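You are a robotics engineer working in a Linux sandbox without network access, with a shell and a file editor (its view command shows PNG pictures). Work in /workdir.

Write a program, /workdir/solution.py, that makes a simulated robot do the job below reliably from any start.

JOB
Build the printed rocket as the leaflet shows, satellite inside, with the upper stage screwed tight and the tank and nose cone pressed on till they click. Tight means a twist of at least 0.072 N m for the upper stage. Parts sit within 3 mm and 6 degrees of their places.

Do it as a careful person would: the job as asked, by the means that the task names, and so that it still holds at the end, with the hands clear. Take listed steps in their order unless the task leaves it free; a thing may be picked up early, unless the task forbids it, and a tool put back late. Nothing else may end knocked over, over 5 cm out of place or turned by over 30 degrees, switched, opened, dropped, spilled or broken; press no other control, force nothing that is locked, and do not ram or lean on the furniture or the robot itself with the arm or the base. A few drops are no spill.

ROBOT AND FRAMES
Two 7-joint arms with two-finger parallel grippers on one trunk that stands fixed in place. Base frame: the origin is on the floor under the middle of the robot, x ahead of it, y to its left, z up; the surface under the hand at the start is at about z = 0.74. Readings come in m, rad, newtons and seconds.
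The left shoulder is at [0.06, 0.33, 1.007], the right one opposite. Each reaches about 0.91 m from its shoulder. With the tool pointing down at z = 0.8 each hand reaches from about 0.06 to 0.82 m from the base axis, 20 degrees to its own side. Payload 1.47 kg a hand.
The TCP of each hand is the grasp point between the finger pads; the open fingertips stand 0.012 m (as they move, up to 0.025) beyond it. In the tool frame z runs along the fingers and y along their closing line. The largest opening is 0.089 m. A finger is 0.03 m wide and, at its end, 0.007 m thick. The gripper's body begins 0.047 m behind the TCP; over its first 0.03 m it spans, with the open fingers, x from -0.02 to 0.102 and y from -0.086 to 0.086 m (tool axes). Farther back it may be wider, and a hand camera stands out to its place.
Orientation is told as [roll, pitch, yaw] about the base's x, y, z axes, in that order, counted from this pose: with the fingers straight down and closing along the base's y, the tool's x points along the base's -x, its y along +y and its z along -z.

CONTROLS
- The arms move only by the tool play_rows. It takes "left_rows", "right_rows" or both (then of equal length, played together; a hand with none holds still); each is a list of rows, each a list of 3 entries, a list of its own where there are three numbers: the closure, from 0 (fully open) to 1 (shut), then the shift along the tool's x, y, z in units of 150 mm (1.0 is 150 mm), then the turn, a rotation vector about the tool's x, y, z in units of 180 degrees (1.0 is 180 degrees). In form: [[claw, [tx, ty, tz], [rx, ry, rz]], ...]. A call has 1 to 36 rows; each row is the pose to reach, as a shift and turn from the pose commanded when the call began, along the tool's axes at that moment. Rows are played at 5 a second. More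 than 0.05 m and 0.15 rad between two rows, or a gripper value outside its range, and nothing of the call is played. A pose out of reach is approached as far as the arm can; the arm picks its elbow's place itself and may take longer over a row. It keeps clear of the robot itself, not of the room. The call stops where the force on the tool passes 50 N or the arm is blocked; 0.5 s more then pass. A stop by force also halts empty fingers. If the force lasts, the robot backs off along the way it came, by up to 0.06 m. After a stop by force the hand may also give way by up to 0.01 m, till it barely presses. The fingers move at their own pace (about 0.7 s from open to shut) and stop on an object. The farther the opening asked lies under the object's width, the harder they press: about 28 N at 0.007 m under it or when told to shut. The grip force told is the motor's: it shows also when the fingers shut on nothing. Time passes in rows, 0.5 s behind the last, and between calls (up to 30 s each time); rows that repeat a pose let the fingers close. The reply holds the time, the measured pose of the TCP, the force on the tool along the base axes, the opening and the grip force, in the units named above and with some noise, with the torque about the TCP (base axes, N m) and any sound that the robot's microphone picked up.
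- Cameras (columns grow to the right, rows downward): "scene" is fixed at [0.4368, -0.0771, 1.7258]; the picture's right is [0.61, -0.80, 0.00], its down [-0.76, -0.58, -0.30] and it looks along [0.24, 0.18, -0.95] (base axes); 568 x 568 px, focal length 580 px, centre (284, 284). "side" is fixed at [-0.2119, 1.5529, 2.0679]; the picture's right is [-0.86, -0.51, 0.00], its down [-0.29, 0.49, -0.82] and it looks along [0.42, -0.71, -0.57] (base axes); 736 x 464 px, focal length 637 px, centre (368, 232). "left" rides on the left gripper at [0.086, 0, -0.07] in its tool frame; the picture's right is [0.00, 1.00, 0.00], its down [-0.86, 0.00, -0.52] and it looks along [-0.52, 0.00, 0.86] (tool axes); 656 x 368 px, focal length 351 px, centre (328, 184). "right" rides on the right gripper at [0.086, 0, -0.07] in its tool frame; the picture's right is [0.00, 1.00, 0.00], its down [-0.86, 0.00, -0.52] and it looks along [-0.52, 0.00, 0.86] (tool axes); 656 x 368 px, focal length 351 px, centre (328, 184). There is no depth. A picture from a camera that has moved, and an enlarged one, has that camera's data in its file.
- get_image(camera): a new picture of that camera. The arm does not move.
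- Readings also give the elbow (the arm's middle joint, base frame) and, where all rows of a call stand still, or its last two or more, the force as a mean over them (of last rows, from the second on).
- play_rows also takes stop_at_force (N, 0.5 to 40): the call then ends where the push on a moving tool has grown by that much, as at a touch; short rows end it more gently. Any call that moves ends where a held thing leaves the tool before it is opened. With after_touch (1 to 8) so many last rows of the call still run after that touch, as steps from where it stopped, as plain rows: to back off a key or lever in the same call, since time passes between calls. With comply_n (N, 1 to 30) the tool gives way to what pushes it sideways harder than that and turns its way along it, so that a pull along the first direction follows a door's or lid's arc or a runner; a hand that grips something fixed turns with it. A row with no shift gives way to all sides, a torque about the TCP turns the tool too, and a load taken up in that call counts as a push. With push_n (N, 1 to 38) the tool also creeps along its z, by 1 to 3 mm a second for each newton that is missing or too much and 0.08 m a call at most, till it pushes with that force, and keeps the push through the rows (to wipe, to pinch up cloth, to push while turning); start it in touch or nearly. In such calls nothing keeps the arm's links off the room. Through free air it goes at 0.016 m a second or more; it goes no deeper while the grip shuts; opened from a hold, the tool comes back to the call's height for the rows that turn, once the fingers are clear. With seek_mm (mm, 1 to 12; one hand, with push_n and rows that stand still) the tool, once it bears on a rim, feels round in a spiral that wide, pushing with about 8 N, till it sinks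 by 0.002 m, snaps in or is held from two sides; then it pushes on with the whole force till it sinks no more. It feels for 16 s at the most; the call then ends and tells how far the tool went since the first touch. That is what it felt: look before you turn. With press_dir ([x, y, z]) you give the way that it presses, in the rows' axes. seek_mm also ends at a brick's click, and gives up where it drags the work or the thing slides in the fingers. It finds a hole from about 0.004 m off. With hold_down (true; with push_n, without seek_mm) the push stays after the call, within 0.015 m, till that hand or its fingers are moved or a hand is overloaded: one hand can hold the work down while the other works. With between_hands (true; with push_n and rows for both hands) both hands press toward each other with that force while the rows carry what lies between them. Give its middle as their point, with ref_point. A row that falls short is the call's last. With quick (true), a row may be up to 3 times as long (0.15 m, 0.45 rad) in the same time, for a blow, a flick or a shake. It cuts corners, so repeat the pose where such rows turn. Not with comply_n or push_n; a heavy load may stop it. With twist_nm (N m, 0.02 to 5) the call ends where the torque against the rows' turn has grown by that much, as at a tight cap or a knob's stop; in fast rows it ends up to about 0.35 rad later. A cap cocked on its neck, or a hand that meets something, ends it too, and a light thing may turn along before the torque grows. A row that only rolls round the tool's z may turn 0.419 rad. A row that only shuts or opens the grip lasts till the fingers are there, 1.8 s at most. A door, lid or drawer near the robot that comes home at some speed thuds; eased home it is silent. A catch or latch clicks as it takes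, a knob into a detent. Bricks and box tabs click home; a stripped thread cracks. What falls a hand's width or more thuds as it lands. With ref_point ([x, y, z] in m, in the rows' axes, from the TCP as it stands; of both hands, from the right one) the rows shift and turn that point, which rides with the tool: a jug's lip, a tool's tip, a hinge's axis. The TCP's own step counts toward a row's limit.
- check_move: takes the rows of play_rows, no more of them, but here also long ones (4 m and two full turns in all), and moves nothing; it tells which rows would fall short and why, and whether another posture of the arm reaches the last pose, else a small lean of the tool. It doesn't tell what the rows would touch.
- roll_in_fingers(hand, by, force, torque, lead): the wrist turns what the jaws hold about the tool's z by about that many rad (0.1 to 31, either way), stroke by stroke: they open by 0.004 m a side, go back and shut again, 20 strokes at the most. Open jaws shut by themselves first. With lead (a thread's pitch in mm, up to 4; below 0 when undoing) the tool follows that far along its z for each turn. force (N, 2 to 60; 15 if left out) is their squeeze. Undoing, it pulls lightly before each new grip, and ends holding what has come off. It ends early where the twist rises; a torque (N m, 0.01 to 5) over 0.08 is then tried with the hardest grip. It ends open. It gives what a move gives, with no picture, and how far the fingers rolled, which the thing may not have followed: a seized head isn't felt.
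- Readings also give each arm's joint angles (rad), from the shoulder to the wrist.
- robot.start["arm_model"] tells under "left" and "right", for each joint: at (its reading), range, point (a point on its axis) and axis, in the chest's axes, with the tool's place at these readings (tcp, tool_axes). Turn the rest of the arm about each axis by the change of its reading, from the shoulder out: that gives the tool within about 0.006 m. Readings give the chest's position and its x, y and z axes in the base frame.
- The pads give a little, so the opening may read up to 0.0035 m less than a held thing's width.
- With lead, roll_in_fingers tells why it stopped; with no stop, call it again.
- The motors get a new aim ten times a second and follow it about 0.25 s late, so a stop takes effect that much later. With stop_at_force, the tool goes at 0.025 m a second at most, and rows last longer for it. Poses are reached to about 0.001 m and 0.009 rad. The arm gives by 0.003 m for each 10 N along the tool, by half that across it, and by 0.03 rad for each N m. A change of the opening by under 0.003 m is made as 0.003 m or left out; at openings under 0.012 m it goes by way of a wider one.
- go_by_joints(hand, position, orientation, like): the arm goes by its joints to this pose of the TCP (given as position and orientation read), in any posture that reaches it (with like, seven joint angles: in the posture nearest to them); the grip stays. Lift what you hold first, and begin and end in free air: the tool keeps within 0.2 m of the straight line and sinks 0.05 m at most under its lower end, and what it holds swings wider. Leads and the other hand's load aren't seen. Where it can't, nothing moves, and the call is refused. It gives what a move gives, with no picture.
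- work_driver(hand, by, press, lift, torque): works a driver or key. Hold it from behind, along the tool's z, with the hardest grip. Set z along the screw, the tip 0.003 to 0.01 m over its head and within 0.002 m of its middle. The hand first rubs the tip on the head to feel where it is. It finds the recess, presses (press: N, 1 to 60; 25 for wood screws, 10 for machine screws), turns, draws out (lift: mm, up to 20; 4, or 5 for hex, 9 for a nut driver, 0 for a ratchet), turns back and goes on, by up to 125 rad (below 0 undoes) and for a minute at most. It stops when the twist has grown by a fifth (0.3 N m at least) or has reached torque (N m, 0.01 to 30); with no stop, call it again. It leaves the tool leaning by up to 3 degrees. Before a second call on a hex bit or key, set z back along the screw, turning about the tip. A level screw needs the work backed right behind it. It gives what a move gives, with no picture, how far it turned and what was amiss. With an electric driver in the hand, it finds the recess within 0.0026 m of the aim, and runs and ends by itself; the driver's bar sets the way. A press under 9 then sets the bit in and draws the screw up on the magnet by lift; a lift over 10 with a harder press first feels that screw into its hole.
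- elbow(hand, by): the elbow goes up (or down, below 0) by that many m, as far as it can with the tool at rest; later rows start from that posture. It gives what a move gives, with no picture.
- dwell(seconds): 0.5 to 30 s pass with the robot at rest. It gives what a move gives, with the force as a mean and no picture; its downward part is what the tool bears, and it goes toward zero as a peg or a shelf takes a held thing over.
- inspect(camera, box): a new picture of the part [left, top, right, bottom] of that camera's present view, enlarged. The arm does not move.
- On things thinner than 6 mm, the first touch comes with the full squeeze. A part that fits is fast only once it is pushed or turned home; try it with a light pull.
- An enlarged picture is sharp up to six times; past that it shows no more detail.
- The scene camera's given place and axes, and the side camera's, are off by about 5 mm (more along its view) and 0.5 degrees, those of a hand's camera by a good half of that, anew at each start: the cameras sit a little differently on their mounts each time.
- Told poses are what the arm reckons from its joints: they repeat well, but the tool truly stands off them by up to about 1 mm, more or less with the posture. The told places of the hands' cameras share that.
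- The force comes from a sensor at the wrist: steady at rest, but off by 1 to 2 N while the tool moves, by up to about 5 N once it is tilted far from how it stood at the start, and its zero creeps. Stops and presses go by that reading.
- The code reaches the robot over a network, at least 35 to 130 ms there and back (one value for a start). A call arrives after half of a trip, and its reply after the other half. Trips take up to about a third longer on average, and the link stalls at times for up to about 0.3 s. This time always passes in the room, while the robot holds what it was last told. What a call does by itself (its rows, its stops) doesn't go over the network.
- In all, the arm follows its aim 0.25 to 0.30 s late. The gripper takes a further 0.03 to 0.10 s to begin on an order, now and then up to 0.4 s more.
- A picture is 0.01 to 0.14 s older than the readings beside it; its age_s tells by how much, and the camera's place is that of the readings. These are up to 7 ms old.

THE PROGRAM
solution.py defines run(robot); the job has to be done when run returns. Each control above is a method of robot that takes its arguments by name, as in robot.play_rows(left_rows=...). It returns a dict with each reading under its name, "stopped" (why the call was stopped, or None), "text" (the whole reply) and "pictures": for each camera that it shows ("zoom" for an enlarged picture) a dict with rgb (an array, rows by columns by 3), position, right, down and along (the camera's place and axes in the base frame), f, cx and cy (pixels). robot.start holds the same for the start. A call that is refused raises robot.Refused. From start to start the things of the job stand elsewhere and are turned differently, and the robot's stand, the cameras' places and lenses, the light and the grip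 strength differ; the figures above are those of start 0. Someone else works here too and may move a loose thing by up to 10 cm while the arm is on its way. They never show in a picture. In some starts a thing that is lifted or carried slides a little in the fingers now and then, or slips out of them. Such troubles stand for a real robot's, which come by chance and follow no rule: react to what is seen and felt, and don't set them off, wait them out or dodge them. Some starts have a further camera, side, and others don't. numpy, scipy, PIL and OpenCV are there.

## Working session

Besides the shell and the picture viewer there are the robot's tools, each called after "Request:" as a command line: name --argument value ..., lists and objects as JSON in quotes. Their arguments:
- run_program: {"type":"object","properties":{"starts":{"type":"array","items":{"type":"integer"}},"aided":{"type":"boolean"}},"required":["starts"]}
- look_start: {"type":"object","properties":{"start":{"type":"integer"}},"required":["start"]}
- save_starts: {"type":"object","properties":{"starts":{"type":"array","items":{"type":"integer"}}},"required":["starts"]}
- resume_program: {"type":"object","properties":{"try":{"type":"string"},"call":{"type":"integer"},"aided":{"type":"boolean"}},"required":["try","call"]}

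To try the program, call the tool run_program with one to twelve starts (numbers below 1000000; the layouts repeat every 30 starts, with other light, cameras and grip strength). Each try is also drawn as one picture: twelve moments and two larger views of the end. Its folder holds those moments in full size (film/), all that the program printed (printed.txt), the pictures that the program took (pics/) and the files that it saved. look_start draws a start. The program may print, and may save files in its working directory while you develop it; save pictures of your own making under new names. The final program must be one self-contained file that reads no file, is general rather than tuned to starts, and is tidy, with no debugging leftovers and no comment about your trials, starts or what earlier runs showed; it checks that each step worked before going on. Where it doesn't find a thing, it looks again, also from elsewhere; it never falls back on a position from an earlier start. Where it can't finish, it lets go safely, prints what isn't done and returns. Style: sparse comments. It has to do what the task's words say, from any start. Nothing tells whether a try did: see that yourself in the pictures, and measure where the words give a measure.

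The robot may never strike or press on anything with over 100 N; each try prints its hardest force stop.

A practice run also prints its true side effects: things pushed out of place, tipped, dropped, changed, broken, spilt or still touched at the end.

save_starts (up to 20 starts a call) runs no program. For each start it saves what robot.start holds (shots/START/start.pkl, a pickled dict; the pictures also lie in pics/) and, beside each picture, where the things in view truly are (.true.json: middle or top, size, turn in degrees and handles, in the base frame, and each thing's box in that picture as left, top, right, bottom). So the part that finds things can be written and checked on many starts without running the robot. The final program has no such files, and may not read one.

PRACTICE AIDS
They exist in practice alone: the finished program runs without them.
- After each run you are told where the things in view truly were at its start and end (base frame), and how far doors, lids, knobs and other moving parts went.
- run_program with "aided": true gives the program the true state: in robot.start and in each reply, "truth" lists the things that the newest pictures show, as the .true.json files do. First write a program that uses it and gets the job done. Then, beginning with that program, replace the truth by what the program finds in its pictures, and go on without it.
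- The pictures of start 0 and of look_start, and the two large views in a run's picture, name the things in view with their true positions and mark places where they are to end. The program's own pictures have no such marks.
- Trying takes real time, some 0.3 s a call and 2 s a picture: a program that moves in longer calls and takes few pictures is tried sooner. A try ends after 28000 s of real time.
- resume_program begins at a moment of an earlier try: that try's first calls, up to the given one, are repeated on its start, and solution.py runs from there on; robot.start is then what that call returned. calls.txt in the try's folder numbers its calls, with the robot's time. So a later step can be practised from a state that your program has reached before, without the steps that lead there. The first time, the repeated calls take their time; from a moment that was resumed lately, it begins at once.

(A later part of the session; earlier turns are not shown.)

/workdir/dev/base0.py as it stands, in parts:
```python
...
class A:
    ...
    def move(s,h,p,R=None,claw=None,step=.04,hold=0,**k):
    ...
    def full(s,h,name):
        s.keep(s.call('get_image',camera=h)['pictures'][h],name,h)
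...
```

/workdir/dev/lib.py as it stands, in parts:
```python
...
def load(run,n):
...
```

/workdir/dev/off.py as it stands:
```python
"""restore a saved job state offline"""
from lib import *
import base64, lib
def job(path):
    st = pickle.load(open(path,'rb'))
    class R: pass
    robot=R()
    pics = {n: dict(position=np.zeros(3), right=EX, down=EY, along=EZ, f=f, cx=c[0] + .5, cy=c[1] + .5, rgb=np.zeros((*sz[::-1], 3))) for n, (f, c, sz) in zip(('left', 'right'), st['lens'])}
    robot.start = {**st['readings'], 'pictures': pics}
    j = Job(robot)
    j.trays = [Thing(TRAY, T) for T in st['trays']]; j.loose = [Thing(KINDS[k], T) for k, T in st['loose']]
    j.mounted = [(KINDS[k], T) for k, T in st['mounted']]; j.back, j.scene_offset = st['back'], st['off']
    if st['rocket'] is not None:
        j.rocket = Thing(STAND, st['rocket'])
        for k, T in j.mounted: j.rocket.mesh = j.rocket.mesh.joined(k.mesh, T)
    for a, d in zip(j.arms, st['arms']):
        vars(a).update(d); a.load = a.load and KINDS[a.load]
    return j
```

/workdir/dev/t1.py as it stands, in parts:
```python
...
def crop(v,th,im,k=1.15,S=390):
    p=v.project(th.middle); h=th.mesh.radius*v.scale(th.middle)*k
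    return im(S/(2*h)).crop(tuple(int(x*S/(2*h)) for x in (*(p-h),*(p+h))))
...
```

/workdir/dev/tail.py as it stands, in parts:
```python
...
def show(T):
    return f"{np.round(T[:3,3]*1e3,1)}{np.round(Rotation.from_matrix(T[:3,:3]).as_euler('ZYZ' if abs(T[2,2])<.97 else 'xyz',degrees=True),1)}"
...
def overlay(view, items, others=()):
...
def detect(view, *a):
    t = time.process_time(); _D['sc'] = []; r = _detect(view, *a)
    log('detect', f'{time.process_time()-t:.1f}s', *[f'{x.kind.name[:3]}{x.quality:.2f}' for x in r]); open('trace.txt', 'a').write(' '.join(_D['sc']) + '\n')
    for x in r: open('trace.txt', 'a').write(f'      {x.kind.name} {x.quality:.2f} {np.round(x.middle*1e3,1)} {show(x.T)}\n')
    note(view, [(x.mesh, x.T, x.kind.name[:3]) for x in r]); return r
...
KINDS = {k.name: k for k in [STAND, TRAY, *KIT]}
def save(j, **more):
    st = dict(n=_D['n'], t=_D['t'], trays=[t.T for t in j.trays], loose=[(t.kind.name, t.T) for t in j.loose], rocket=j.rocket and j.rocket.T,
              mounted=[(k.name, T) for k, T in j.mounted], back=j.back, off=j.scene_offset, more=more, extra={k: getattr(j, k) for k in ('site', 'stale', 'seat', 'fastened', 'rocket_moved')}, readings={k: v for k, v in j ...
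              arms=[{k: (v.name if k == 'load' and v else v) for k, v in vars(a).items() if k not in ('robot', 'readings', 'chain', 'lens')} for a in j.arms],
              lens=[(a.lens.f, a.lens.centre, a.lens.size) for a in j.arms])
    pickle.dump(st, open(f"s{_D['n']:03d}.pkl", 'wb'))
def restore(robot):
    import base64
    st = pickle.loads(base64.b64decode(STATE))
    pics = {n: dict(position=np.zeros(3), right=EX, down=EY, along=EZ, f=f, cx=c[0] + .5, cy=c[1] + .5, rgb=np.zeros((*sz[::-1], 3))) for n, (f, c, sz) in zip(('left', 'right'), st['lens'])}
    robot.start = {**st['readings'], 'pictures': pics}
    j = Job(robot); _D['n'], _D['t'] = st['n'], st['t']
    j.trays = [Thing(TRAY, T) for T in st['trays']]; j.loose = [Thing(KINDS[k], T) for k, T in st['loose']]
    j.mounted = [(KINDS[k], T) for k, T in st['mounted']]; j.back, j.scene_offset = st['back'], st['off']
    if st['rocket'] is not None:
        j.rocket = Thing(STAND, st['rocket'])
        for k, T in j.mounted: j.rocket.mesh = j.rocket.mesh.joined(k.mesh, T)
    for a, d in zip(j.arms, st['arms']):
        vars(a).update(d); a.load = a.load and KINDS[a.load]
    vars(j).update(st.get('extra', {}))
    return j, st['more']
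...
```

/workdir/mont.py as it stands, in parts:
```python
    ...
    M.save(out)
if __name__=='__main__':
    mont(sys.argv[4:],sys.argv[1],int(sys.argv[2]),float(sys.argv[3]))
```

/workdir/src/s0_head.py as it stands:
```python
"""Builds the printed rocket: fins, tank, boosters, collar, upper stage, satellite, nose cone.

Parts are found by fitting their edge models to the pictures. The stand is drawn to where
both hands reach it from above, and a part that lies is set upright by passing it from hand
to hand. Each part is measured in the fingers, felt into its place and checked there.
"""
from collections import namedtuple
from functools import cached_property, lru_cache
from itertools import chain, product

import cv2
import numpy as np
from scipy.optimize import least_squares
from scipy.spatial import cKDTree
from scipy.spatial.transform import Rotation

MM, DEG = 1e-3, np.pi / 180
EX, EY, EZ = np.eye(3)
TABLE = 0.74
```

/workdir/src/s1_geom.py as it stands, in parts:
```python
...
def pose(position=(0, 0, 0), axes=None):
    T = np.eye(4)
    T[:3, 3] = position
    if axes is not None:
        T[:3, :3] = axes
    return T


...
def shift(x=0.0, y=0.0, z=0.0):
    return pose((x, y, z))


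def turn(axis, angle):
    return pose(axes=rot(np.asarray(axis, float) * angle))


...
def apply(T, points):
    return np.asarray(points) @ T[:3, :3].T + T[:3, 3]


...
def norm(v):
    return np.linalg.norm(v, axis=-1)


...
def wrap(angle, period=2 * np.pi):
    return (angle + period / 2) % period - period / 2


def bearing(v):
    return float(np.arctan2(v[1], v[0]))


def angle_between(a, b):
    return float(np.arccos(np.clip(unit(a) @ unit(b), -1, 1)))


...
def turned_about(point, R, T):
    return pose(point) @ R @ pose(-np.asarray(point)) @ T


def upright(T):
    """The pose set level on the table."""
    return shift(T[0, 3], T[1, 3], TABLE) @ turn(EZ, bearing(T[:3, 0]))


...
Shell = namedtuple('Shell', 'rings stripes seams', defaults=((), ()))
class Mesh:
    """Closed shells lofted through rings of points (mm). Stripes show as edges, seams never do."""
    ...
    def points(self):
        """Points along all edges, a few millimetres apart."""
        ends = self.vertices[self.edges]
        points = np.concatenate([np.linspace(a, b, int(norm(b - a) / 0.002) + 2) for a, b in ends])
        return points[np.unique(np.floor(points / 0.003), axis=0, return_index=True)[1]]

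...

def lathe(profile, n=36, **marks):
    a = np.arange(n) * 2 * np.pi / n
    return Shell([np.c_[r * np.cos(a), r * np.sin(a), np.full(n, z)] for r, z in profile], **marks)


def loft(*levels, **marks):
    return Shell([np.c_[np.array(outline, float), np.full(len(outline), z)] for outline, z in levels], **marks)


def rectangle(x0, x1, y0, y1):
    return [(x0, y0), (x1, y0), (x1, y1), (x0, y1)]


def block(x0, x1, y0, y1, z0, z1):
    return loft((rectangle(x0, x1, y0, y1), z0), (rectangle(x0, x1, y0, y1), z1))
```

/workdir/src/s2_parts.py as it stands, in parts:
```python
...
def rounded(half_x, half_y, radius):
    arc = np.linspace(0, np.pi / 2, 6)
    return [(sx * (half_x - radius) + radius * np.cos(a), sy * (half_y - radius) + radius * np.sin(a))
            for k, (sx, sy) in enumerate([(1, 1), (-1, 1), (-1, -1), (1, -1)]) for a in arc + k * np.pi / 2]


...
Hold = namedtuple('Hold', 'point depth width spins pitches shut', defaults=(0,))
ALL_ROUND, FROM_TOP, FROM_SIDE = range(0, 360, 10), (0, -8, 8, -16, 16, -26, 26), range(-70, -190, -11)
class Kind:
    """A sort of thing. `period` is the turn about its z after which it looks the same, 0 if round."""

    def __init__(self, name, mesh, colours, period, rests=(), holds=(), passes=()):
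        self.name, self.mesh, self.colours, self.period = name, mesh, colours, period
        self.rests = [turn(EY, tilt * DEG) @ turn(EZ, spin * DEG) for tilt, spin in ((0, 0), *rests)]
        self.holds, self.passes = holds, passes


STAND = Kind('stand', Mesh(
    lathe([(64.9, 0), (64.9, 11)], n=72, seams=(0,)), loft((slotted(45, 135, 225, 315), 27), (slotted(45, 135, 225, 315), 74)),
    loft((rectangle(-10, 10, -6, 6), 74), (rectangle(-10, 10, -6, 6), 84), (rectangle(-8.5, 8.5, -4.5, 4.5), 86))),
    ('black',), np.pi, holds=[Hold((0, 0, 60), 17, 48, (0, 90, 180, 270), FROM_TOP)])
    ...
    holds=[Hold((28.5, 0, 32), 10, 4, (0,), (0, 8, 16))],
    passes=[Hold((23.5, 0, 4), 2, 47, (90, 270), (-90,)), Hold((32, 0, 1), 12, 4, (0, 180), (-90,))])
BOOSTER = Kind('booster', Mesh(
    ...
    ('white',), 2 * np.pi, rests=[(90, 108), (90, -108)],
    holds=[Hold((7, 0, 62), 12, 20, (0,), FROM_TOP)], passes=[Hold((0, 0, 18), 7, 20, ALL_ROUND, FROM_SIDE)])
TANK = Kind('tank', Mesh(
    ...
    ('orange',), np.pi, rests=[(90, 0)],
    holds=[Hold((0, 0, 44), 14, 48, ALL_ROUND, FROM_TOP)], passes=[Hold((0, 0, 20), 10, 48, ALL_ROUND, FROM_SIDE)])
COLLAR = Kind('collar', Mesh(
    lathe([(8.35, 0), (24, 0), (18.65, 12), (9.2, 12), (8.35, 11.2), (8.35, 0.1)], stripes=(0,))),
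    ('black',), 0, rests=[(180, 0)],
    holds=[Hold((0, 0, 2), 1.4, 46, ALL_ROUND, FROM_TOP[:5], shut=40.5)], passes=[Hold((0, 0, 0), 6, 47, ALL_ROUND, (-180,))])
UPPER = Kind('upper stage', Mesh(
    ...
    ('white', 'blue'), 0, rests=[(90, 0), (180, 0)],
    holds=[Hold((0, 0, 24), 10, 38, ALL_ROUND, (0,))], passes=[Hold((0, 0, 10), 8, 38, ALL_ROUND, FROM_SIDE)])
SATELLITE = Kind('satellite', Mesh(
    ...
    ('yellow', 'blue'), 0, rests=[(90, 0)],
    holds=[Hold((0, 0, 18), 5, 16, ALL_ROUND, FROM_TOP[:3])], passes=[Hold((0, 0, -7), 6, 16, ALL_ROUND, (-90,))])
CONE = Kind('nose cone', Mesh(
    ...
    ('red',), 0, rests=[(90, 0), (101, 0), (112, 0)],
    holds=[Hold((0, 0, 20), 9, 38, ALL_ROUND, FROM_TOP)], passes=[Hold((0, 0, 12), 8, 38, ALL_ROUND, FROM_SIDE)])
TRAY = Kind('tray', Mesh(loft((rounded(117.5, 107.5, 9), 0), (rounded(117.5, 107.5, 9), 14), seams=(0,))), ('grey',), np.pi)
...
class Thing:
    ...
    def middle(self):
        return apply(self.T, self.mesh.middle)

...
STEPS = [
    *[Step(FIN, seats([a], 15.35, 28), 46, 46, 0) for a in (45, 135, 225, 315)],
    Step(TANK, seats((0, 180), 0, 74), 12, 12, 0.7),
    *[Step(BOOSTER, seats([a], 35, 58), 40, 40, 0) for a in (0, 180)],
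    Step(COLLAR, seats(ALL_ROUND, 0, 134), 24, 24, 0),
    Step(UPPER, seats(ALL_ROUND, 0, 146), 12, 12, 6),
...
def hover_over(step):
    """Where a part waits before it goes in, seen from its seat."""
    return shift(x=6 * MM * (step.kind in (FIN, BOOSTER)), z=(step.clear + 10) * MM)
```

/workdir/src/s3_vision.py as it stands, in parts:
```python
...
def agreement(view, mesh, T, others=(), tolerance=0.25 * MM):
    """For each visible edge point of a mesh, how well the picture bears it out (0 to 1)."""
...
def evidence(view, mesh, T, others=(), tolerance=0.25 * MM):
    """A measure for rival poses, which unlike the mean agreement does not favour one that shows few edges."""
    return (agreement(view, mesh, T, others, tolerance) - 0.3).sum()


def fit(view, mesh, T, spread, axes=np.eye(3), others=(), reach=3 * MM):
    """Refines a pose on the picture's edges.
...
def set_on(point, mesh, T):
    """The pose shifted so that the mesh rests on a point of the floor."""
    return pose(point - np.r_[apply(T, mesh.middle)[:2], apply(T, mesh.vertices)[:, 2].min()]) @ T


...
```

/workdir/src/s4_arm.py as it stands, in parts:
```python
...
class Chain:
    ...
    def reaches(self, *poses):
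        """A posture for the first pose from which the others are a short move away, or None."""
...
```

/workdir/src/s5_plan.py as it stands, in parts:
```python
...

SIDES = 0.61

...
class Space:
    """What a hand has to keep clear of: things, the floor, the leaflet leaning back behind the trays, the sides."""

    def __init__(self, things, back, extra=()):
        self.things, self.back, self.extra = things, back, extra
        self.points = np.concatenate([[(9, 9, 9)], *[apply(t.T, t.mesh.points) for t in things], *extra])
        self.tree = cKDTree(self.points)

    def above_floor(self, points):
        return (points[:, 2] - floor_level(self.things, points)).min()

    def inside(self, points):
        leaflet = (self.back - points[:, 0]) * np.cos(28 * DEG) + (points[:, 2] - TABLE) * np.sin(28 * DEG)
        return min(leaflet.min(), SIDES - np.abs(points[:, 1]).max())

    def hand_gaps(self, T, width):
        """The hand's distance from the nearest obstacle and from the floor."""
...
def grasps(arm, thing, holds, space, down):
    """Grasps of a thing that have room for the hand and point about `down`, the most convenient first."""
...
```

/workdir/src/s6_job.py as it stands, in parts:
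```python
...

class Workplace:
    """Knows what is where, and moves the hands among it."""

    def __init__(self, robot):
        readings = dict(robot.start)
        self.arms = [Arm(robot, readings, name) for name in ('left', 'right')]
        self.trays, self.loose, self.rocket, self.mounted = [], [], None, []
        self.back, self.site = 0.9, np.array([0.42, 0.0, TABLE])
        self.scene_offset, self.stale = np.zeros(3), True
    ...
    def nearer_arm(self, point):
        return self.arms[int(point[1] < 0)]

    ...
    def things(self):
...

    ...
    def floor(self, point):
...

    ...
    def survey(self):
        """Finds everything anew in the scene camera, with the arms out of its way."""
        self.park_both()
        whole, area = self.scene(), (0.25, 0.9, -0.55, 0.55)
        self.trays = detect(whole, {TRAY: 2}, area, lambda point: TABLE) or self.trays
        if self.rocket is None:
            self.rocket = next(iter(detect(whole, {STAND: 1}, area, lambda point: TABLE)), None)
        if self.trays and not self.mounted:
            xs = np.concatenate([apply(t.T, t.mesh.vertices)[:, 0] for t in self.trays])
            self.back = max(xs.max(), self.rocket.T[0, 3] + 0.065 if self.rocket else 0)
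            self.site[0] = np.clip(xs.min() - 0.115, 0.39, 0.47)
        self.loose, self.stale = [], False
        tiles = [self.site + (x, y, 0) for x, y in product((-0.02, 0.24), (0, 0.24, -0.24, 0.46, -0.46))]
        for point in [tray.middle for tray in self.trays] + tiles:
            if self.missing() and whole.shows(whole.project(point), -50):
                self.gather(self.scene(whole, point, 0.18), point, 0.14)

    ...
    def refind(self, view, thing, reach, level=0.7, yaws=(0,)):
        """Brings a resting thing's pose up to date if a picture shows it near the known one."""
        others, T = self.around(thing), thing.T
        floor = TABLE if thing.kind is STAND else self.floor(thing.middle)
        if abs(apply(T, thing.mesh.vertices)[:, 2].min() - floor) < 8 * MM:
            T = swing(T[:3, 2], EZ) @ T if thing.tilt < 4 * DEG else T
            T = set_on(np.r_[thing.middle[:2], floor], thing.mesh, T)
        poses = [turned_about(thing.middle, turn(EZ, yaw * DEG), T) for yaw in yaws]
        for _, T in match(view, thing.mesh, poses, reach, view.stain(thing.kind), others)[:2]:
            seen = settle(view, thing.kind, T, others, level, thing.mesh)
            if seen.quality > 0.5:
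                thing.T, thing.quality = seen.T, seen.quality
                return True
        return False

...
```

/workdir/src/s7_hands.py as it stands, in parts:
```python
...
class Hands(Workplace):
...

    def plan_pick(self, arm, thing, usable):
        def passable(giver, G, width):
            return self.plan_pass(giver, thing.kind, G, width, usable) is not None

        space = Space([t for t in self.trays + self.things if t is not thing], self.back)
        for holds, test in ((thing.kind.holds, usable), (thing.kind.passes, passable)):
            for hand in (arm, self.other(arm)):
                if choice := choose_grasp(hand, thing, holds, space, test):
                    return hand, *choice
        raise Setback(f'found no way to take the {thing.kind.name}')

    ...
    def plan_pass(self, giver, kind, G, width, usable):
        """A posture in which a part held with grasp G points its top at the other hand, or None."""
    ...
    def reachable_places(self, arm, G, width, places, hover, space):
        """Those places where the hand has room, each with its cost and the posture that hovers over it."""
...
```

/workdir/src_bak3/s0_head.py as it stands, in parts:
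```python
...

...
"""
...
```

```bash
cd /workdir/dev && cat > t_tray.py <<'E'
from off import *
os.chdir('/workdir'); from ls_true import things
for d in sorted(glob.glob('runs/02[678]*')):
    s=int(d.split('start')[1])%30; f=sorted(glob.glob(d+'/s[0-9]*.pkl'))
    if len(f)<4: continue
    row=[]
    for p in (f[1],f[-1]):
        st=pickle.load(open(p,'rb'))
        for t in things(s):
            if 'tray' in t['name']:
                T=min(st['trays'],key=lambda T:norm(T[:2,3]-t['centre'][:2]))
                row.append(f"{np.round((T[:3,3]-np.r_[t['centre'][:2],TABLE])*1e3)}{wrap(bearing(T[:3,0])-(t['yaw']+90)*DEG,np.pi)/DEG:.1f}")
    print(d[5:],len(st['trays']),*row)
E
python3 t_tray.py
```

```text
026_start10 2 [1. 0. 1.]0.5 [-1. -0.  1.]0.4 [1. 0. 1.]0.6 [ 2. -1. -1.]1.8
026_start11 2 [ 2.  3. -0.]0.4 [ 6. -3.  1.]-0.1 [ 2.  3. -0.]0.4 [ 6. -3.  1.]-0.1
026_start4 2 [ 3. -1.  0.]-0.3 [-0. -2.  1.]0.2 [ 3. -1. -0.]-0.2 [ 0. -3.  2.]0.2
026_start5 2 [-2. -5.  1.]-0.0 [-2. -5.  1.]-0.0
026_start6 2
026_start7 2
026_start8 2 [ 7. -2. -0.]0.1 [ 7. -2. -0.]0.1
026_start9 2 [2. 1. 0.]0.2 [2. 1. 0.]0.2
027_start13 2 [-1. -3.  0.]-0.1 [ 1. -1. -2.]-0.6 [-1. -3.  0.]-0.3 [ 1. -1. -2.]-0.6
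027_start14 2 [ 4. -3.  1.]0.4 [-1. -0.  1.]0.2 [ 4. -3.  1.]0.4 [-1. -0.  1.]0.2
027_start15 2 [-3.  3. -1.]0.3 [-5. -3. -2.]0.4 [-3.  3. -1.]0.3 [-5. -3. -2.]0.4
027_start16 2 [1. 3. 1.]0.1 [1. 3. 1.]0.1
027_start18 2 [ 0. -1.  1.]-0.3 [-3. -2. -1.]-0.1 [ 0. -1.  1.]-0.3 [-3. -2. -1.]-0.1
027_start19 2 [ 1.  2. -3.]0.3 [-1. -0.  1.]0.4 [ 1.  2. -3.]0.3 [-1.  0.  2.]0.1
027_start20 2 [ 2. -1.  1.]-0.4 [ 2. -1.  1.]-0.4
027_start22 2 [-2. -2.  1.]-0.6 [ 1. -4.  2.]-0.1 [-2. -2.  1.]-0.6 [ 1. -4.  2.]-0.1
027_start24 2 [ 1. -2.  0.]-0.0 [ 1. -2.  0.]-0.0
027_start27 2 [ 0. -0. -1.]0.2 [-1. -1.  1.]0.3 [ 0. -0. -1.]0.2 [-1. -1.  1.]0.3
027_start28 2
027_start29 2 [ 6. -2. -2.]0.4 [ 2.  2. -1.]0.8 [ 6. -2. -2.]0.4 [ 2.  2. -1.]0.8
028_start14 2 [ 4. -3.  1.]0.4 [-1. -1.  1.]0.1 [-3. -4.  3.]0.0 [-1.  1.  1.]-0.1
028_start16 2 [1. 3. 1.]0.1 [2. 4. 1.]0.2
028_start19 2 [ 1.  2. -2.]0.3 [-0. -0.  2.]0.3 [ 2.  2. -3.]0.3 [-0. -1. -3.]0.3
028_start20 2 [ 2. -1.  2.]-0.4 [ 4. -1.  2.]0.0
028_start22 2 [-2. -2.  0.]-0.5 [ 0. -4.  1.]-0.1 [-1. -2.  2.]-0.5 [ 1. -4.  2.]-0.1
028_start24 2 [ 1. -2.  0.]-0.2 [ 2. -2.  1.]-0.3
028_start28 2
```

```bash
cd /workdir/dev && cat > t_sock.py <<'E'
from off import *
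def sock(x,y): return [block(x-5.5,x-2.3,y-10,y+10,4,12.5),block(x+2.3,x+5.5,y-10,y+10,4,12.5)]
def mesh(p):
    hx,hy,r,w,h,ri,bx=p
    o,i=rounded(hx,hy,r),rounded(hx-w,hy-w,ri)
    return Mesh(loft((o,0),(o,h),(i,h),(i,4),seams=(0,)),*[b for x in (-63,21) for y in (-59,31) for b in sock(x,y)],*[Shell([q+(bx,y,0) for q in lathe([(13.5,4),(13.5,12),(10.5,12),(10.5,4.1)],n=24).rings]) for y in (-45,45)])
T=shift(.625,.325,.74); V=[]
p=np.array([120,110,10,4,14,7,80.])
for n in (193,195,217):
    v=load('027_start19',n); U=fit(v,mesh(p),T,(3,3,.5,.2,.2,1)); V.append([v,U])
def score(p):
    M=mesh(p); return sum(evidence(v,M,U,tolerance=.6*MM) for v,U in V)/3
for it in range(4):
    best=score(p)
    for i in range(7):
        for d in (-3,-2,-1,-.5,.5,1,2,3):
            q=p.copy(); q[i]+=d
            s=score(q)
            if s>best+1e-4: best,p=s,q
    for e in V: e[1]=fit(e[0],mesh(p),e[1],(3,3,.5,.2,.2,1)); 
    print(p,best,[show(U) for v,U in V],[agreement(v,mesh(p),U).mean() for v,U in V])
M=mesh(p); ims=[overlay(v,[(M,U)],up=2) for v,U in V[:2]]
W=Image.new('RGB',(1312,736*2))
for i,im in enumerate(ims): W.paste(im,(0,i*736))
W.save('../v/a.png')
E
rm -f ../v/a.png; time python3 t_sock.py
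```

```text
[120.  113.   16.    3.5  13.5   9.5  79.5] 237.76111633141792 ['[624.41 323.68 741.72] [-0.08  0.57  0.15]', '[624.51 324.36 741.25] [-0.14  1.27  0.21]', '[624.54 324.71 741.01] [-0.19  1.44  0.07]'] [np.float64(0.605534519835462), np.float64(0.6646841073768626), np.float64(0.6412367133699121)]
[120.  110.   14.5   3.5  13.5   7.5  79.5] 306.6223383918521 ['[624.43 323.78 741.78] [-0.09  0.58  0.13]', '[624.62 324.39 741.36] [-0.07  1.42  0.15]', '[624.58 324.88 741.37] [-0.19  1.63  0.02]'] [np.float64(0.6556352284008485), np.float64(0.6285238664665189), np.float64(0.6845803107819071)]
[120.  110.   15.    3.5  13.5   9.5  79.5] 309.77026236256467 ['[624.44 323.77 741.82] [-0.09  0.57  0.12]', '[624.67 324.38 741.41] [-0.02  1.5   0.16]', '[624.61 324.93 741.55] [-0.21  1.77 -0.  ]'] [np.float64(0.6633227217627171), np.float64(0.6345712710546908), np.float64(0.6729333693877015)]
[120.  110.   15.    3.5  13.5   9.5  79.5] 304.6787634421383 ['[624.44 323.77 741.83] [-0.09  0.56  0.13]', '[624.69 324.36 741.42] [-0.    1.54  0.16]', '[624.63 324.95 741.64] [-0.22  1.83 -0.01]'] [np.float64(0.6628595380127013), np.float64(0.6354352634029995), np.float64(0.6745056497708988)]
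real	0m20.420s
user	0m32.993s
sys	0m0.402s
```

View /workdir/v/a.png

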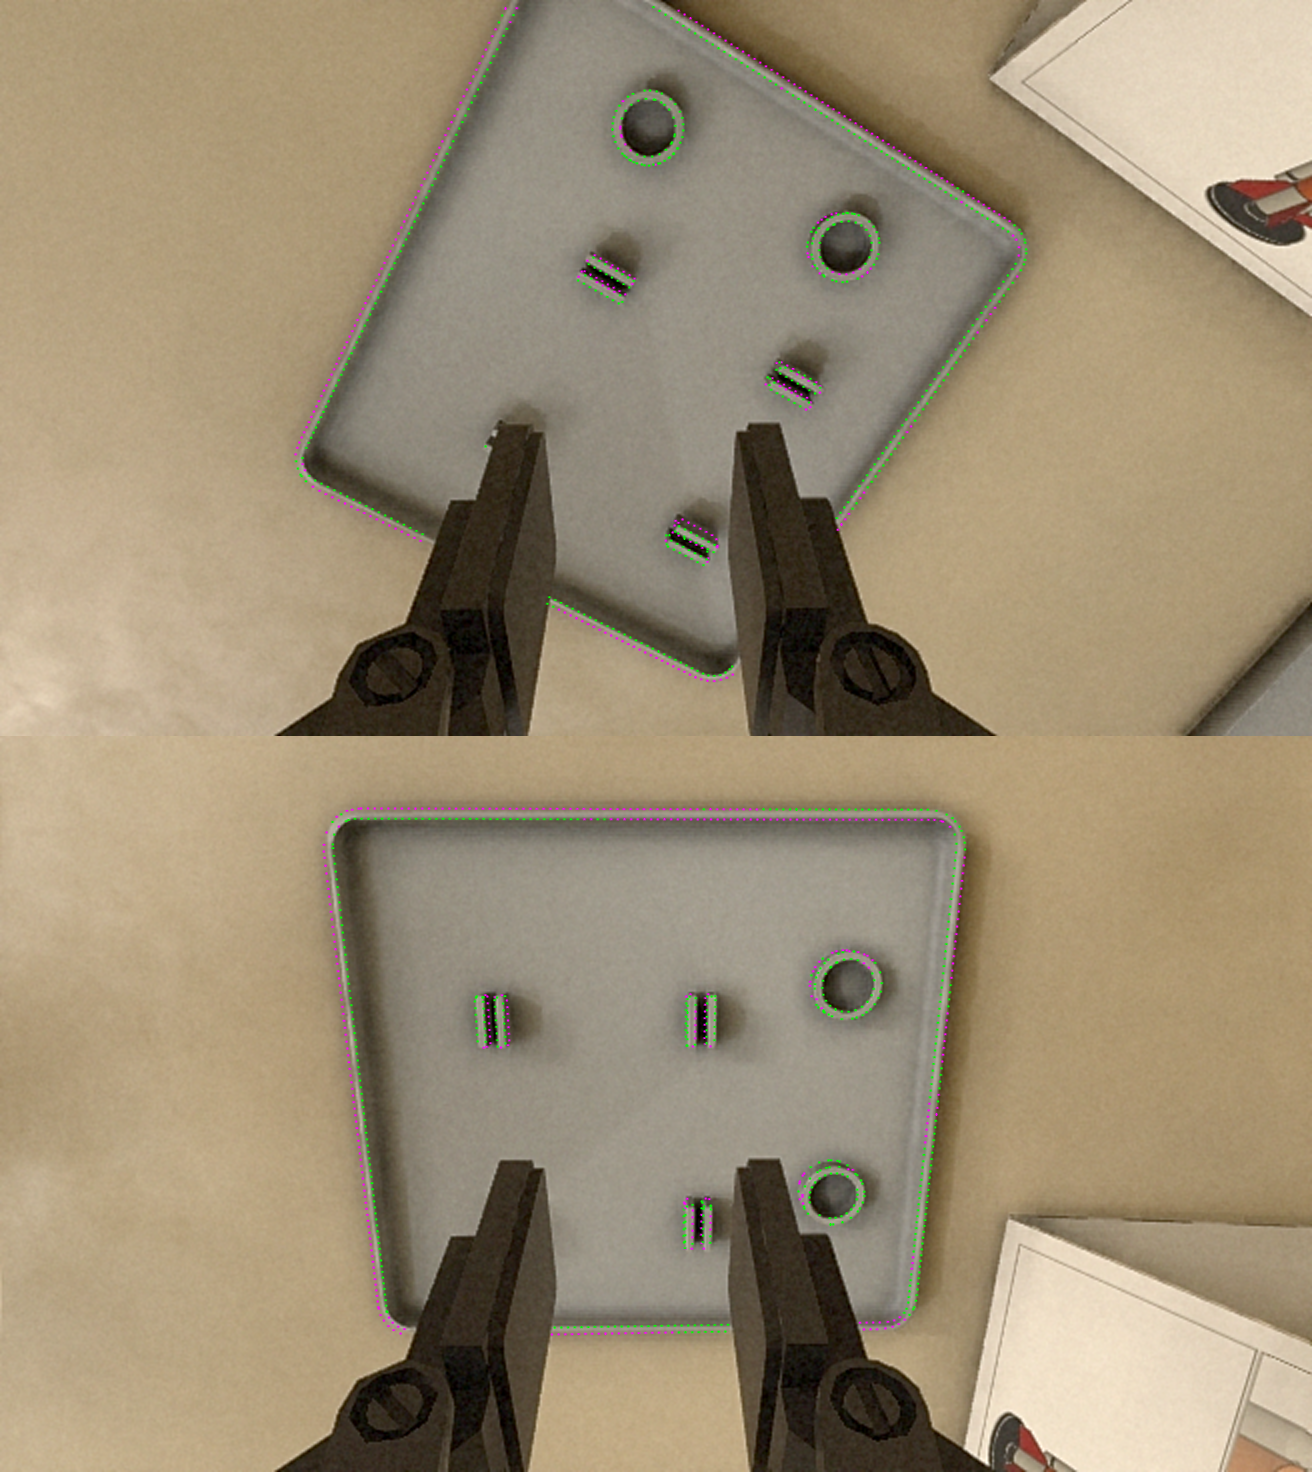

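```bash
cd /workdir && rm -rf src_bak4 && cp -r src src_bak4 && python3 - <<'E'
import re
def sub(f,a,b):
    s=open(f).read(); assert s.count(a)==1,(f,a,s.count(a)); open(f,'w').write(s.replace(a,b))
sub('src/s1_geom.py','''def lathe(profile, n=36, **marks):
    a = np.arange(n) * 2 * np.pi / n
    return Shell([np.c_[r * np.cos(a), r * np.sin(a), np.full(n, z)] for r, z in profile], **marks)''',
'''def lathe(profile, n=36, x=0, y=0, **marks):
    a = np.arange(n) * 2 * np.pi / n
    return Shell([np.c_[x + r * np.cos(a), y + r * np.sin(a), np.full(n, z)] for r, z in profile], **marks)''')
sub('src/s2_parts.py','''KIT = {''','''SECTION_TRAY = Mesh(loft(*[(rounded(119.5 - wall, 109.5 - wall, 11 - wall), z)
                           for wall, z in ((0, 0), (0, 14), (3, 14), (3, 4))], seams=(0, 3)))
FIN_TRAY = Mesh(*SECTION_TRAY.shells,
                *[block(x, x + 3.2, y - 10, y + 10, 4, 12.5) for x in (-68.5, -60.7, 15.5, 23.3) for y in (-59, 31)],
                *[lathe([(13.5, 4), (13.5, 12), (10.5, 12), (10.5, 4.1)], 24, 79.5, y) for y in (-45, 45)])
KIT = {''')
sub('src/s5_plan.py','SIDES = 0.61','WALL = -0.61')
sub('src/s5_plan.py','''things, the floor, the leaflet leaning back behind the trays, the sides."""''','''things, the floor, the leaflet leaning back behind the trays, the wall."""''')
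sub('src/s5_plan.py','SIDES - np.abs(points[:, 1]).max()','points[:, 1].min() - WALL')
sub('src/s6_job.py','''        self.trays = detect(whole, {TRAY: 2}, area, lambda point: TABLE) or self.trays
''','''        self.trays = [furnished(tray) for tray in detect(whole, {TRAY: 2}, area, lambda point: TABLE)] or self.trays
''')
sub('src/s6_job.py','''class Workplace:''','''def furnished(tray):
    """A tray with its walls and, in the left one, the sockets for fins and boosters."""
    T = upright(tray.T @ turn(EZ, np.pi * (tray.T[0, 0] < 0)))
    return Thing(TRAY, T, mesh=FIN_TRAY if T[1, 3] > 0 else SECTION_TRAY)


class Workplace:''')
sub('src/s6_job.py','seen.quality > 0.5:','seen.quality > (0.5 if thing.kind is STAND else 0.43):')
sub('dev/off.py',"j.trays = [Thing(TRAY, T) for T in st['trays']]","j.trays = [furnished(Thing(TRAY, T)) for T in st['trays']]")
sub('dev/tail.py',"j.trays = [Thing(TRAY, T) for T in st['trays']]","j.trays = [furnished(Thing(TRAY, T)) for T in st['trays']]")
E
cat > dev/t_mc.py <<'E'
"""Monte-Carlo: is there a plan for a dropped part?"""
from off import *
import time
def states(kind):
    out=[]
    for f in sorted(glob.glob('/workdir/runs/02[67]_*/s[0-9]*.pkl')):
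        st=pickle.load(open(f,'rb')); n=len(st['mounted'])
        if n<len(STEPS) and STEPS[n].kind is kind and st['rocket'] is not None and not any(a['load'] for a in st['arms']) and any(k==kind.name for k,_ in st['loose']): out.append(f)
    return out
def sample(kind,rng,files):
    f=files[rng.integers(len(files))]; j=job(f)
    th=min([t for t in j.loose if t.kind is kind],key=lambda t:norm(t.middle-j.rocket.middle)); home=th.middle
    sp=Space([t for t in j.trays+j.things if t is not th],j.back)
    def free(T):
        p=apply(T,th.mesh.points)
        return sp.tree.query(p)[0].min()>1.8*MM and sp.above_floor(p)>-.5*MM and sp.inside(p)>0
    while True:
        u=rng.uniform(0,.8)**1.5; p=home*(1-u)+j.site*u+rng.normal(0,.04,3); p[2]=j.floor(p)
        rest=kind.rests[rng.integers(1,min(len(kind.rests),3))] if kind not in (COLLAR,) else kind.rests[rng.integers(2)]
        T=set_on(p,kind.mesh,turn(EZ,rng.uniform(0,7))@rest)
        if free(T): break
    if rng.random()<.5:
        d=turn(EZ,rng.uniform(0,7))[:3,0]*.002
        for _ in range(30):
            if not free(pose(d)@T): break
            T=pose(d)@T
    th.T=T; step=STEPS[len(j.mounted)]
    places, space = [j.rocket.T @ seat for seat in step.seats], Space([j.rocket], 9)
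    def usable(arm, G, width):
        return G[2, 2] < -0.7 and any(j.reachable_places(arm, G, width, places, hover_over(step), space))
    return f,j,th,usable
if __name__=='__main__':
  for name in sys.argv[2:]:
    kind=KINDS[name.replace('_',' ')]; files=states(kind); ok=0; N=int(sys.argv[1]); t0=time.time(); bad=[]
    for i in range(N):
        f,j,th,usable=sample(kind,np.random.default_rng(i),files)
        try: r=j.plan_pick(j.nearer_arm(th.middle),th,usable)
        except Setback: r=None
        ok+=r is not None
        if r is None:
            sp=Space([t for t in j.trays+j.things if t is not th],j.back)
            bad.append(f"{i}:{np.round(th.middle[:2],2)}g{len(grasps(j.arms[0],th,kind.passes,sp,-EZ))}")
    print(name,ok,N,f'{(time.time()-t0)/N:.1f}s',*bad,flush=True)
E
cd dev; export OMP_NUM_THREADS=1 OPENBLAS_NUM_THREADS=1; (timeout 550 python3 t_mc.py 40 fin tank satellite collar > /tmp/a.txt 2>&1 &); timeout 550 python3 t_mc.py 40 booster upper_stage nose_cone; sleep 5; cat /tmp/a.txt
```

```text
booster 32 40 0.6s 3:[0.7  0.15]g0 14:[0.59 0.16]g0 15:[0.52 0.09]g0 16:[0.64 0.02]g0 22:[0.66 0.17]g0 23:[0.61 0.14]g0 33:[0.6  0.26]g0 36:[0.64 0.18]g0
upper_stage 39 40 2.0s 2:[ 0.61 -0.2 ]g0
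nose_cone 40 40 2.7s
fin 25 40 0.2s 0:[0.62 0.21]g0 2:[0.58 0.29]g0 4:[0.66 0.26]g0 5:[0.53 0.2 ]g0 10:[0.6  0.21]g0 11:[0.64 0.24]g0 17:[0.47 0.18]g0 19:[0.39 0.08]g0 21:[0.48 0.12]g0 23:[0.52 0.13]g0 27:[0.62 0.2 ]g0 29:[0.47 0.09]g0 30:[0.6  0.11]g0 31:[0.71 0.27]g0 34:[0.49 0.08]g0
```

```bash
cd /workdir/dev; sleep 100; cat /tmp/a.txt; cat > t_mc2.py <<'E'
from t_mc import *
kind=KINDS[sys.argv[1].replace('_',' ')]; files=states(kind); ims=[]
for i in map(int,sys.argv[2:]):
    f,j,th,usable=sample(kind,np.random.default_rng(i),files)
    im=np.full((300,300,3),255,np.uint8)
    for t in j.trays+j.things:
        p=apply(t.T,t.mesh.points)-th.middle
        for x,y,z in p: cv2.circle(im,(int(150-y*1250),int(150-x*1250)),1,(255,0,0) if t is th else (0,0,int(np.clip(z*4000,0,255))),-1)
    cv2.putText(im,str(i),(5,15),0,.5,(0,150,0)); cv2.rectangle(im,(0,0),(299,299),(0,200,0)); ims.append(im)
W=Image.new('RGB',(1500,300*((len(ims)+4)//5)))
for i,im in enumerate(ims): W.paste(Image.fromarray(im),(i%5*300,i//5*300))
W.save('../v/a.png')
E
rm -f ../v/a.png; python3 t_mc2.py fin 0 2 4 5 10 11 17 19 21 23 27 29 30 31 34
```

```text
fin 25 40 0.2s 0:[0.62 0.21]g0 2:[0.58 0.29]g0 4:[0.66 0.26]g0 5:[0.53 0.2 ]g0 10:[0.6  0.21]g0 11:[0.64 0.24]g0 17:[0.47 0.18]g0 19:[0.39 0.08]g0 21:[0.48 0.12]g0 23:[0.52 0.13]g0 27:[0.62 0.2 ]g0 29:[0.47 0.09]g0 30:[0.6  0.11]g0 31:[0.71 0.27]g0 34:[0.49 0.08]g0
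```

View /workdir/v/a.png

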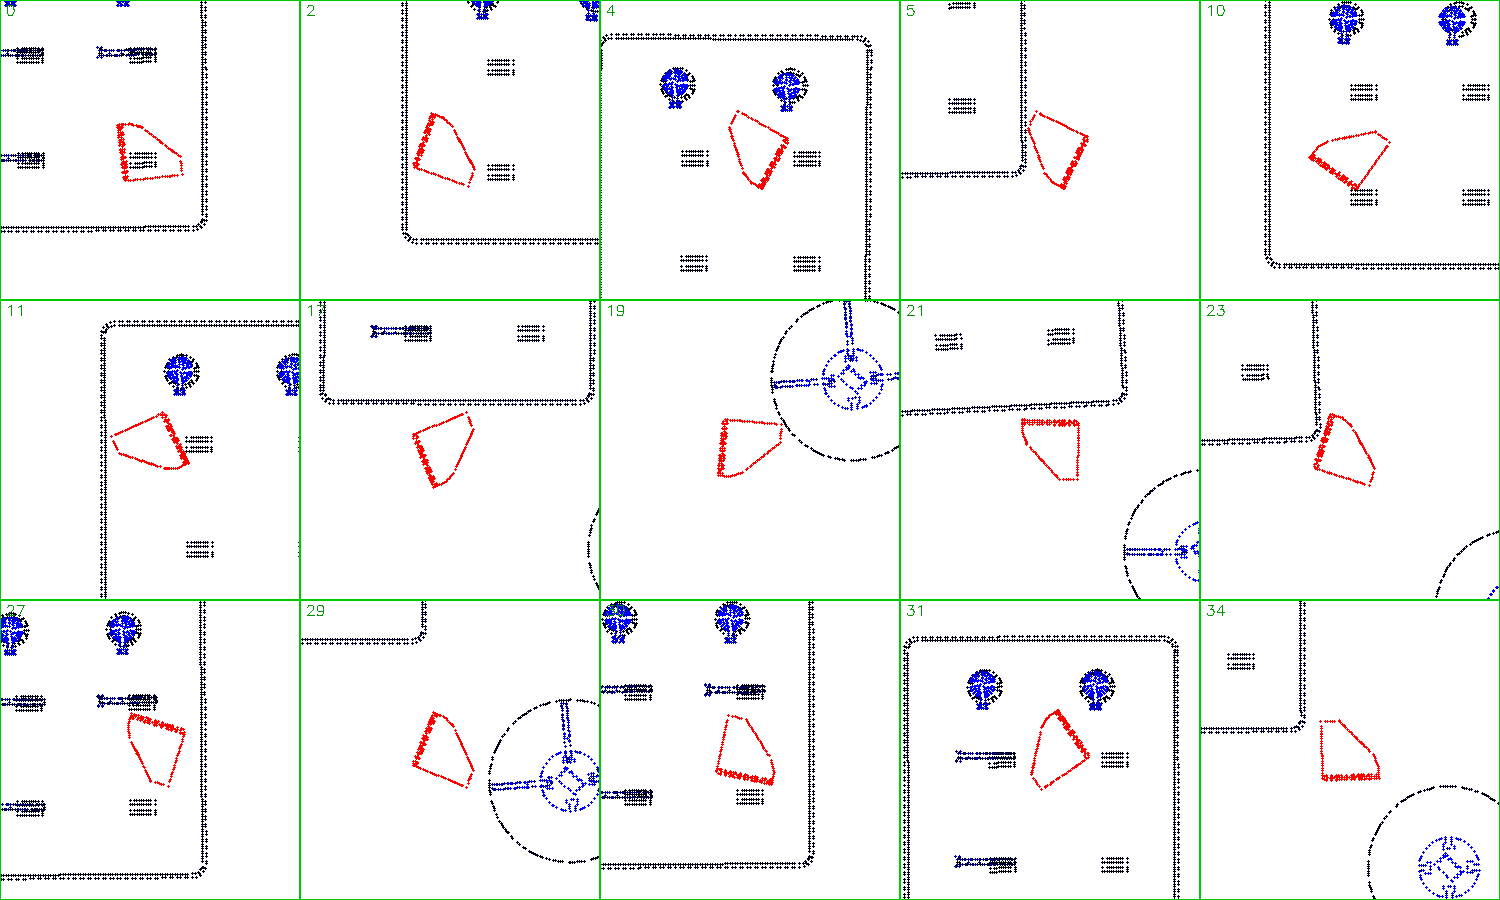

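```bash
cd /workdir/dev; cat /tmp/a.txt; pkill -f t_mc.py; export OMP_NUM_THREADS=1; cat > t_mc3.py <<'E'
from t_mc import *
kind=KINDS[sys.argv[1].replace('_',' ')]; files=states(kind)
for i in range(int(sys.argv[2]),int(sys.argv[3])):
    t0=time.time(); f,j,th,usable=sample(kind,np.random.default_rng(i),files); t1=time.time()
    try: r=j.plan_pick(j.nearer_arm(th.middle),th,usable)
    except Setback: r=None
    print(i,f[-22:],np.round(th.middle,2),r and (r[0].name,round(r[1].cost,1)),f'{t1-t0:.1f} {time.time()-t1:.1f}',flush=True)
E
timeout 200 python3 t_mc3.py tank 0 40 & timeout 200 python3 t_mc.py 40 satellite collar; wait
```

```text
fin 25 40 0.2s 0:[0.62 0.21]g0 2:[0.58 0.29]g0 4:[0.66 0.26]g0 5:[0.53 0.2 ]g0 10:[0.6  0.21]g0 11:[0.64 0.24]g0 17:[0.47 0.18]g0 19:[0.39 0.08]g0 21:[0.48 0.12]g0 23:[0.52 0.13]g0 27:[0.62 0.2 ]g0 29:[0.47 0.09]g0 30:[0.6  0.11]g0 31:[0.71 0.27]g0 34:[0.49 0.08]g0
tank 36 40 8.9s 3:[ 0.7  -0.15]g7 12:[ 0.69 -0.09]g5 20:[ 0.67 -0.1 ]g0 32:[ 0.53 -0.01]g0
0 s/027_start27/s095.pkl [ 0.73 -0.1   0.77] ('right', np.float64(4.3)) 0.2 2.5
1 s/027_start14/s139.pkl [ 0.64 -0.15  0.77] ('right', np.float64(3.2)) 0.2 2.4
2 s/027_start24/s127.pkl [ 0.48 -0.05  0.76] ('right', np.float64(1.3)) 0.1 2.3
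satellite 29 40 1.7s 3:[ 0.39 -0.03]g0 5:[ 0.49 -0.05]g0 10:[ 0.52 -0.15]g0 11:[ 0.6  -0.17]g0 17:[ 0.48 -0.25]g0 18:[ 0.54 -0.17]g0 20:[ 0.65 -0.13]g0 21:[ 0.5  -0.01]g0 24:[ 0.48 -0.23]g0 25:[0.44 0.04]g0 26:[ 0.62 -0.09]g0
3 s/027_start24/s127.pkl [ 0.7  -0.15  0.77] None 0.2 111.9
4 s/027_start20/s107.pkl [0.51 0.03 0.76] ('left', np.float64(2.5)) 0.1 2.1
5 s/027_start19/s111.pkl [ 0.72 -0.08  0.77] ('right', np.float64(2.3)) 0.2 2.2
6 s/027_start13/s119.pkl [ 0.63 -0.13  0.76] ('right', np.float64(4.3)) 0.1 2.0
7 s/027_start28/s117.pkl [ 0.54 -0.11  0.76] ('right', np.float64(2.1)) 0.1 2.7
8 s/027_start20/s107.pkl [ 0.66 -0.14  0.77] ('right', np.float64(3.2)) 0.3 2.8
9 s/027_start13/s119.pkl [ 0.6  -0.11  0.76] ('right', np.float64(2.3)) 0.2 2.7
10 s/027_start22/s110.pkl [ 0.6  -0.13  0.76] ('right', np.float64(2.7)) 0.1 2.1
11 ns/026_start4/s103.pkl [ 0.68 -0.18  0.77] ('right', np.float64(4.2)) 0.1 2.2
collar 36 40 1.9s 2:[ 0.75 -0.24]g0 21:[0.48 0.01]g0 33:[ 0.77 -0.24]g0 35:[ 0.71 -0.15]g0
```

```bash
cd /workdir && python3 - <<'E'
def sub(f,a,b):
    s=open(f).read(); assert s.count(a)==1,(f,a,s.count(a)); open(f,'w').write(s.replace(a,b))
P='src/s2_parts.py'
sub(P,"for x in (-68.5, -60.7, 15.5, 23.3)","for x in (-67.5, -59.7, 16.5, 24.3)")
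sub(P,"24, 79.5, y)","24, 80, y)")
sub(P,'''    """A sort of thing. `period` is the turn about its z after which it looks the same, 0 if round."""

    def __init__(self, name, mesh, colours, period, rests=(), holds=(), passes=()):''',
'''    """A sort of thing. `period` is the turn about its z after which it looks the same, 0 if round.

    It is put in place by `holds`, handed to the other hand by `passes`, and slid along by `drags`.
    """

    def __init__(self, name, mesh, colours, period, rests=(), holds=(), passes=(), drags=()):''')
sub(P,"self.holds, self.passes = holds, passes","self.holds, self.passes, self.drags = holds, passes, drags")
sub(P,'''

STAND = Kind(''','''

def astride(z, radius):
    """Both fingertips on the back of a lying cylinder, so that it slides rather than rolls."""
    return [Hold((0, 0, z), -0.71 * radius, 1.4 * radius, ALL_ROUND, (-90,))]


STAND = Kind(''')
sub(P,'''Hold((32, 0, 1), 12, 4, (0, 180), (-90,))])''','''Hold((32, 0, 1), 12, 4, (0, 180), (-90,))],
    drags=[Hold((20, 0, 18), -2, 0, (90, 270), (-90,))])''')
sub(P,'''passes=[Hold((0, 0, 18), 7, 20, ALL_ROUND, FROM_SIDE)])''','''passes=[Hold((0, 0, 18), 7, 20, ALL_ROUND, FROM_SIDE)],
    drags=astride(40, 10))''')
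sub(P,'''passes=[Hold((0, 0, 20), 10, 48, ALL_ROUND, FROM_SIDE)])''','''passes=[Hold((0, 0, 20), 10, 48, ALL_ROUND, FROM_SIDE)],
    drags=astride(30, 24))''')
sub(P,'''passes=[Hold((0, 0, 0), 6, 47, ALL_ROUND, (-180,))])''','''passes=[Hold((0, 0, 0), 6, 47, ALL_ROUND, (-180,))],
    drags=[Hold((0, 0, 6), -6, 0, ALL_ROUND, (0, -180))])''')
sub(P,'''passes=[Hold((0, 0, 10), 8, 38, ALL_ROUND, FROM_SIDE)])''','''passes=[Hold((0, 0, 10), 8, 38, ALL_ROUND, FROM_SIDE)],
    drags=astride(16, 19))''')
sub(P,'''passes=[Hold((0, 0, -7), 6, 16, ALL_ROUND, (-90,))])''','''passes=[Hold((0, 0, -7), 6, 16, ALL_ROUND, (-90,))],
    drags=astride(10, 7.9))''')
sub(P,'''passes=[Hold((0, 0, 12), 8, 38, ALL_ROUND, FROM_SIDE)])''','''passes=[Hold((0, 0, 12), 8, 38, ALL_ROUND, FROM_SIDE)],
    drags=astride(16, 19))''')

open('src/s5_plan.py','a').write('''

def slides(arms, thing, space):
    """Short ways along which a thing can slide to where the fingers have room round it, each a list of poses."""
    def gap(T):
        return space.tree.query(apply(T, thing.mesh.points), distance_upper_bound=0.01)[0].min()

    least = min(gap(thing.T), 3.5 * MM) - 0.8 * MM
    moves = product((0, 12, 24, 36, 50), range(0, 360, 30), (0, 30, -30, 60, -60))
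    for length, heading, yaw in sorted(moves, key=lambda move: move[0] + 0.4 * abs(move[2])):
        if length or (yaw and not heading):
            step = turn(EZ, heading * DEG)[:3, 0] * length * MM
            way = [pose(share * step) @ turned_about(thing.middle, turn(EZ, share * yaw * DEG), thing.T)
                   for share in np.linspace(0.125, 1, 8)]
            if all(gap(T) > least for T in way):
                moved = Thing(thing.kind, way[-1])
                ways_to_grip = grasps(arms[0], moved, [*thing.kind.holds, *thing.kind.passes], space, -EZ)[:8]
                if any(angle_between((moved.T @ g.G)[:3, 2], -EZ) < 17 * DEG
                       and space.hand_gaps(moved.T @ g.G, g.opening)[0] > 4 * MM
                       and any(arm.chain.reaches(moved.T @ g.G) is not None for arm in arms) for g in ways_to_grip):
                    yield way
''')
H='src/s7_hands.py'
sub(H,'''    def plan_pick(self, arm, thing, usable):
        def passable(giver, G, width):
            return self.plan_pass(giver, thing.kind, G, width, usable) is not None

        space = Space([t for t in self.trays + self.things if t is not thing], self.back)
        for holds, test in ((thing.kind.holds, usable), (thing.kind.passes, passable)):
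''','''    def room_for(self, thing):
        return Space([t for t in self.trays + self.things if t is not thing], self.back)

    def plan_drag(self, arm, thing, G, width):
        """Where to draw the tool, set on a thing by G, so that the thing can be gripped; or None."""
        space = self.room_for(thing)
        for way in islice(slides(self.arms, thing, space), 6):
            if (all(space.hand_gaps(T @ G, width)[0] > 1.2 * MM for T in way)
                    and arm.chain.reaches(thing.T @ G, way[-1] @ G) is not None):
                return way[-1] @ G
        return None

    def plan_pick(self, arm, thing, usable):
        def passable(giver, G, width):
            return self.plan_pass(giver, thing.kind, G, width, usable) is not None

        def movable(arm, G, width):
            return self.plan_drag(arm, thing, G, width) is not None

        kind, space = thing.kind, self.room_for(thing)
        for holds, test in ((kind.holds, usable), (kind.passes, passable), (kind.drags, movable)):
''')
sub('src/s0_head.py','chain, product','chain, islice, product')
s=open('dev/t_mc.py').read()
s=s.replace("        ok+=r is not None\n","        ok+=r is not None; dr+=r is not None and r[1].hold in kind.drags\n").replace("ok=0;","ok=dr=0;").replace("print(name,ok,N","print(name,ok,'drags',dr,N")
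open('dev/t_mc.py','w').write(s)
E
cd dev; export OMP_NUM_THREADS=1 OPENBLAS_NUM_THREADS=1; timeout 550 python3 t_mc.py 80 fin satellite & timeout 550 python3 t_mc.py 60 booster collar; wait
```

```text
fin 72 drags 22 80 0.3s 0:[0.62 0.21]g0 11:[0.64 0.24]g0 55:[0.63 0.24]g0 58:[0.4  0.04]g0 60:[0.73 0.22]g0 65:[0.71 0.2 ]g0 69:[0.7  0.19]g0 74:[0.7  0.22]g0
booster 59 drags 18 60 0.8s 3:[0.7  0.15]g0
collar 59 drags 3 60 2.2s 21:[0.48 0.01]g0
satellite 76 drags 27 80 2.0s 3:[ 0.39 -0.03]g0 21:[ 0.5  -0.01]g0 25:[0.44 0.04]g0 60:[ 0.61 -0.27]g0
```

```bash
cd /workdir/dev; rm -f ../v/a.png; python3 t_mc2.py fin 0 11 55 58 60 65 69 74; mv ../v/a.png ../v/b1.png; python3 t_mc2.py booster 3;  mv ../v/a.png ../v/b2.png; python3 t_mc2.py satellite 3 21 25 60; mv ../v/a.png ../v/b3.png; python3 t_mc2.py collar 21; mv ../v/a.png ../v/b4.png; python3 - <<'E'
from PIL import Image
W=Image.new('RGB',(1500,900)); W.paste(Image.open('../v/b1.png'),(0,0)); W.paste(Image.open('../v/b2.png').crop((0,0,300,300)),(900,300)); W.paste(Image.open('../v/b4.png').crop((0,0,300,300)),(1200,300)); W.paste(Image.open('../v/b3.png'),(0,600)); W.save('../v/a.png')
E
```

```text
(no output)
```

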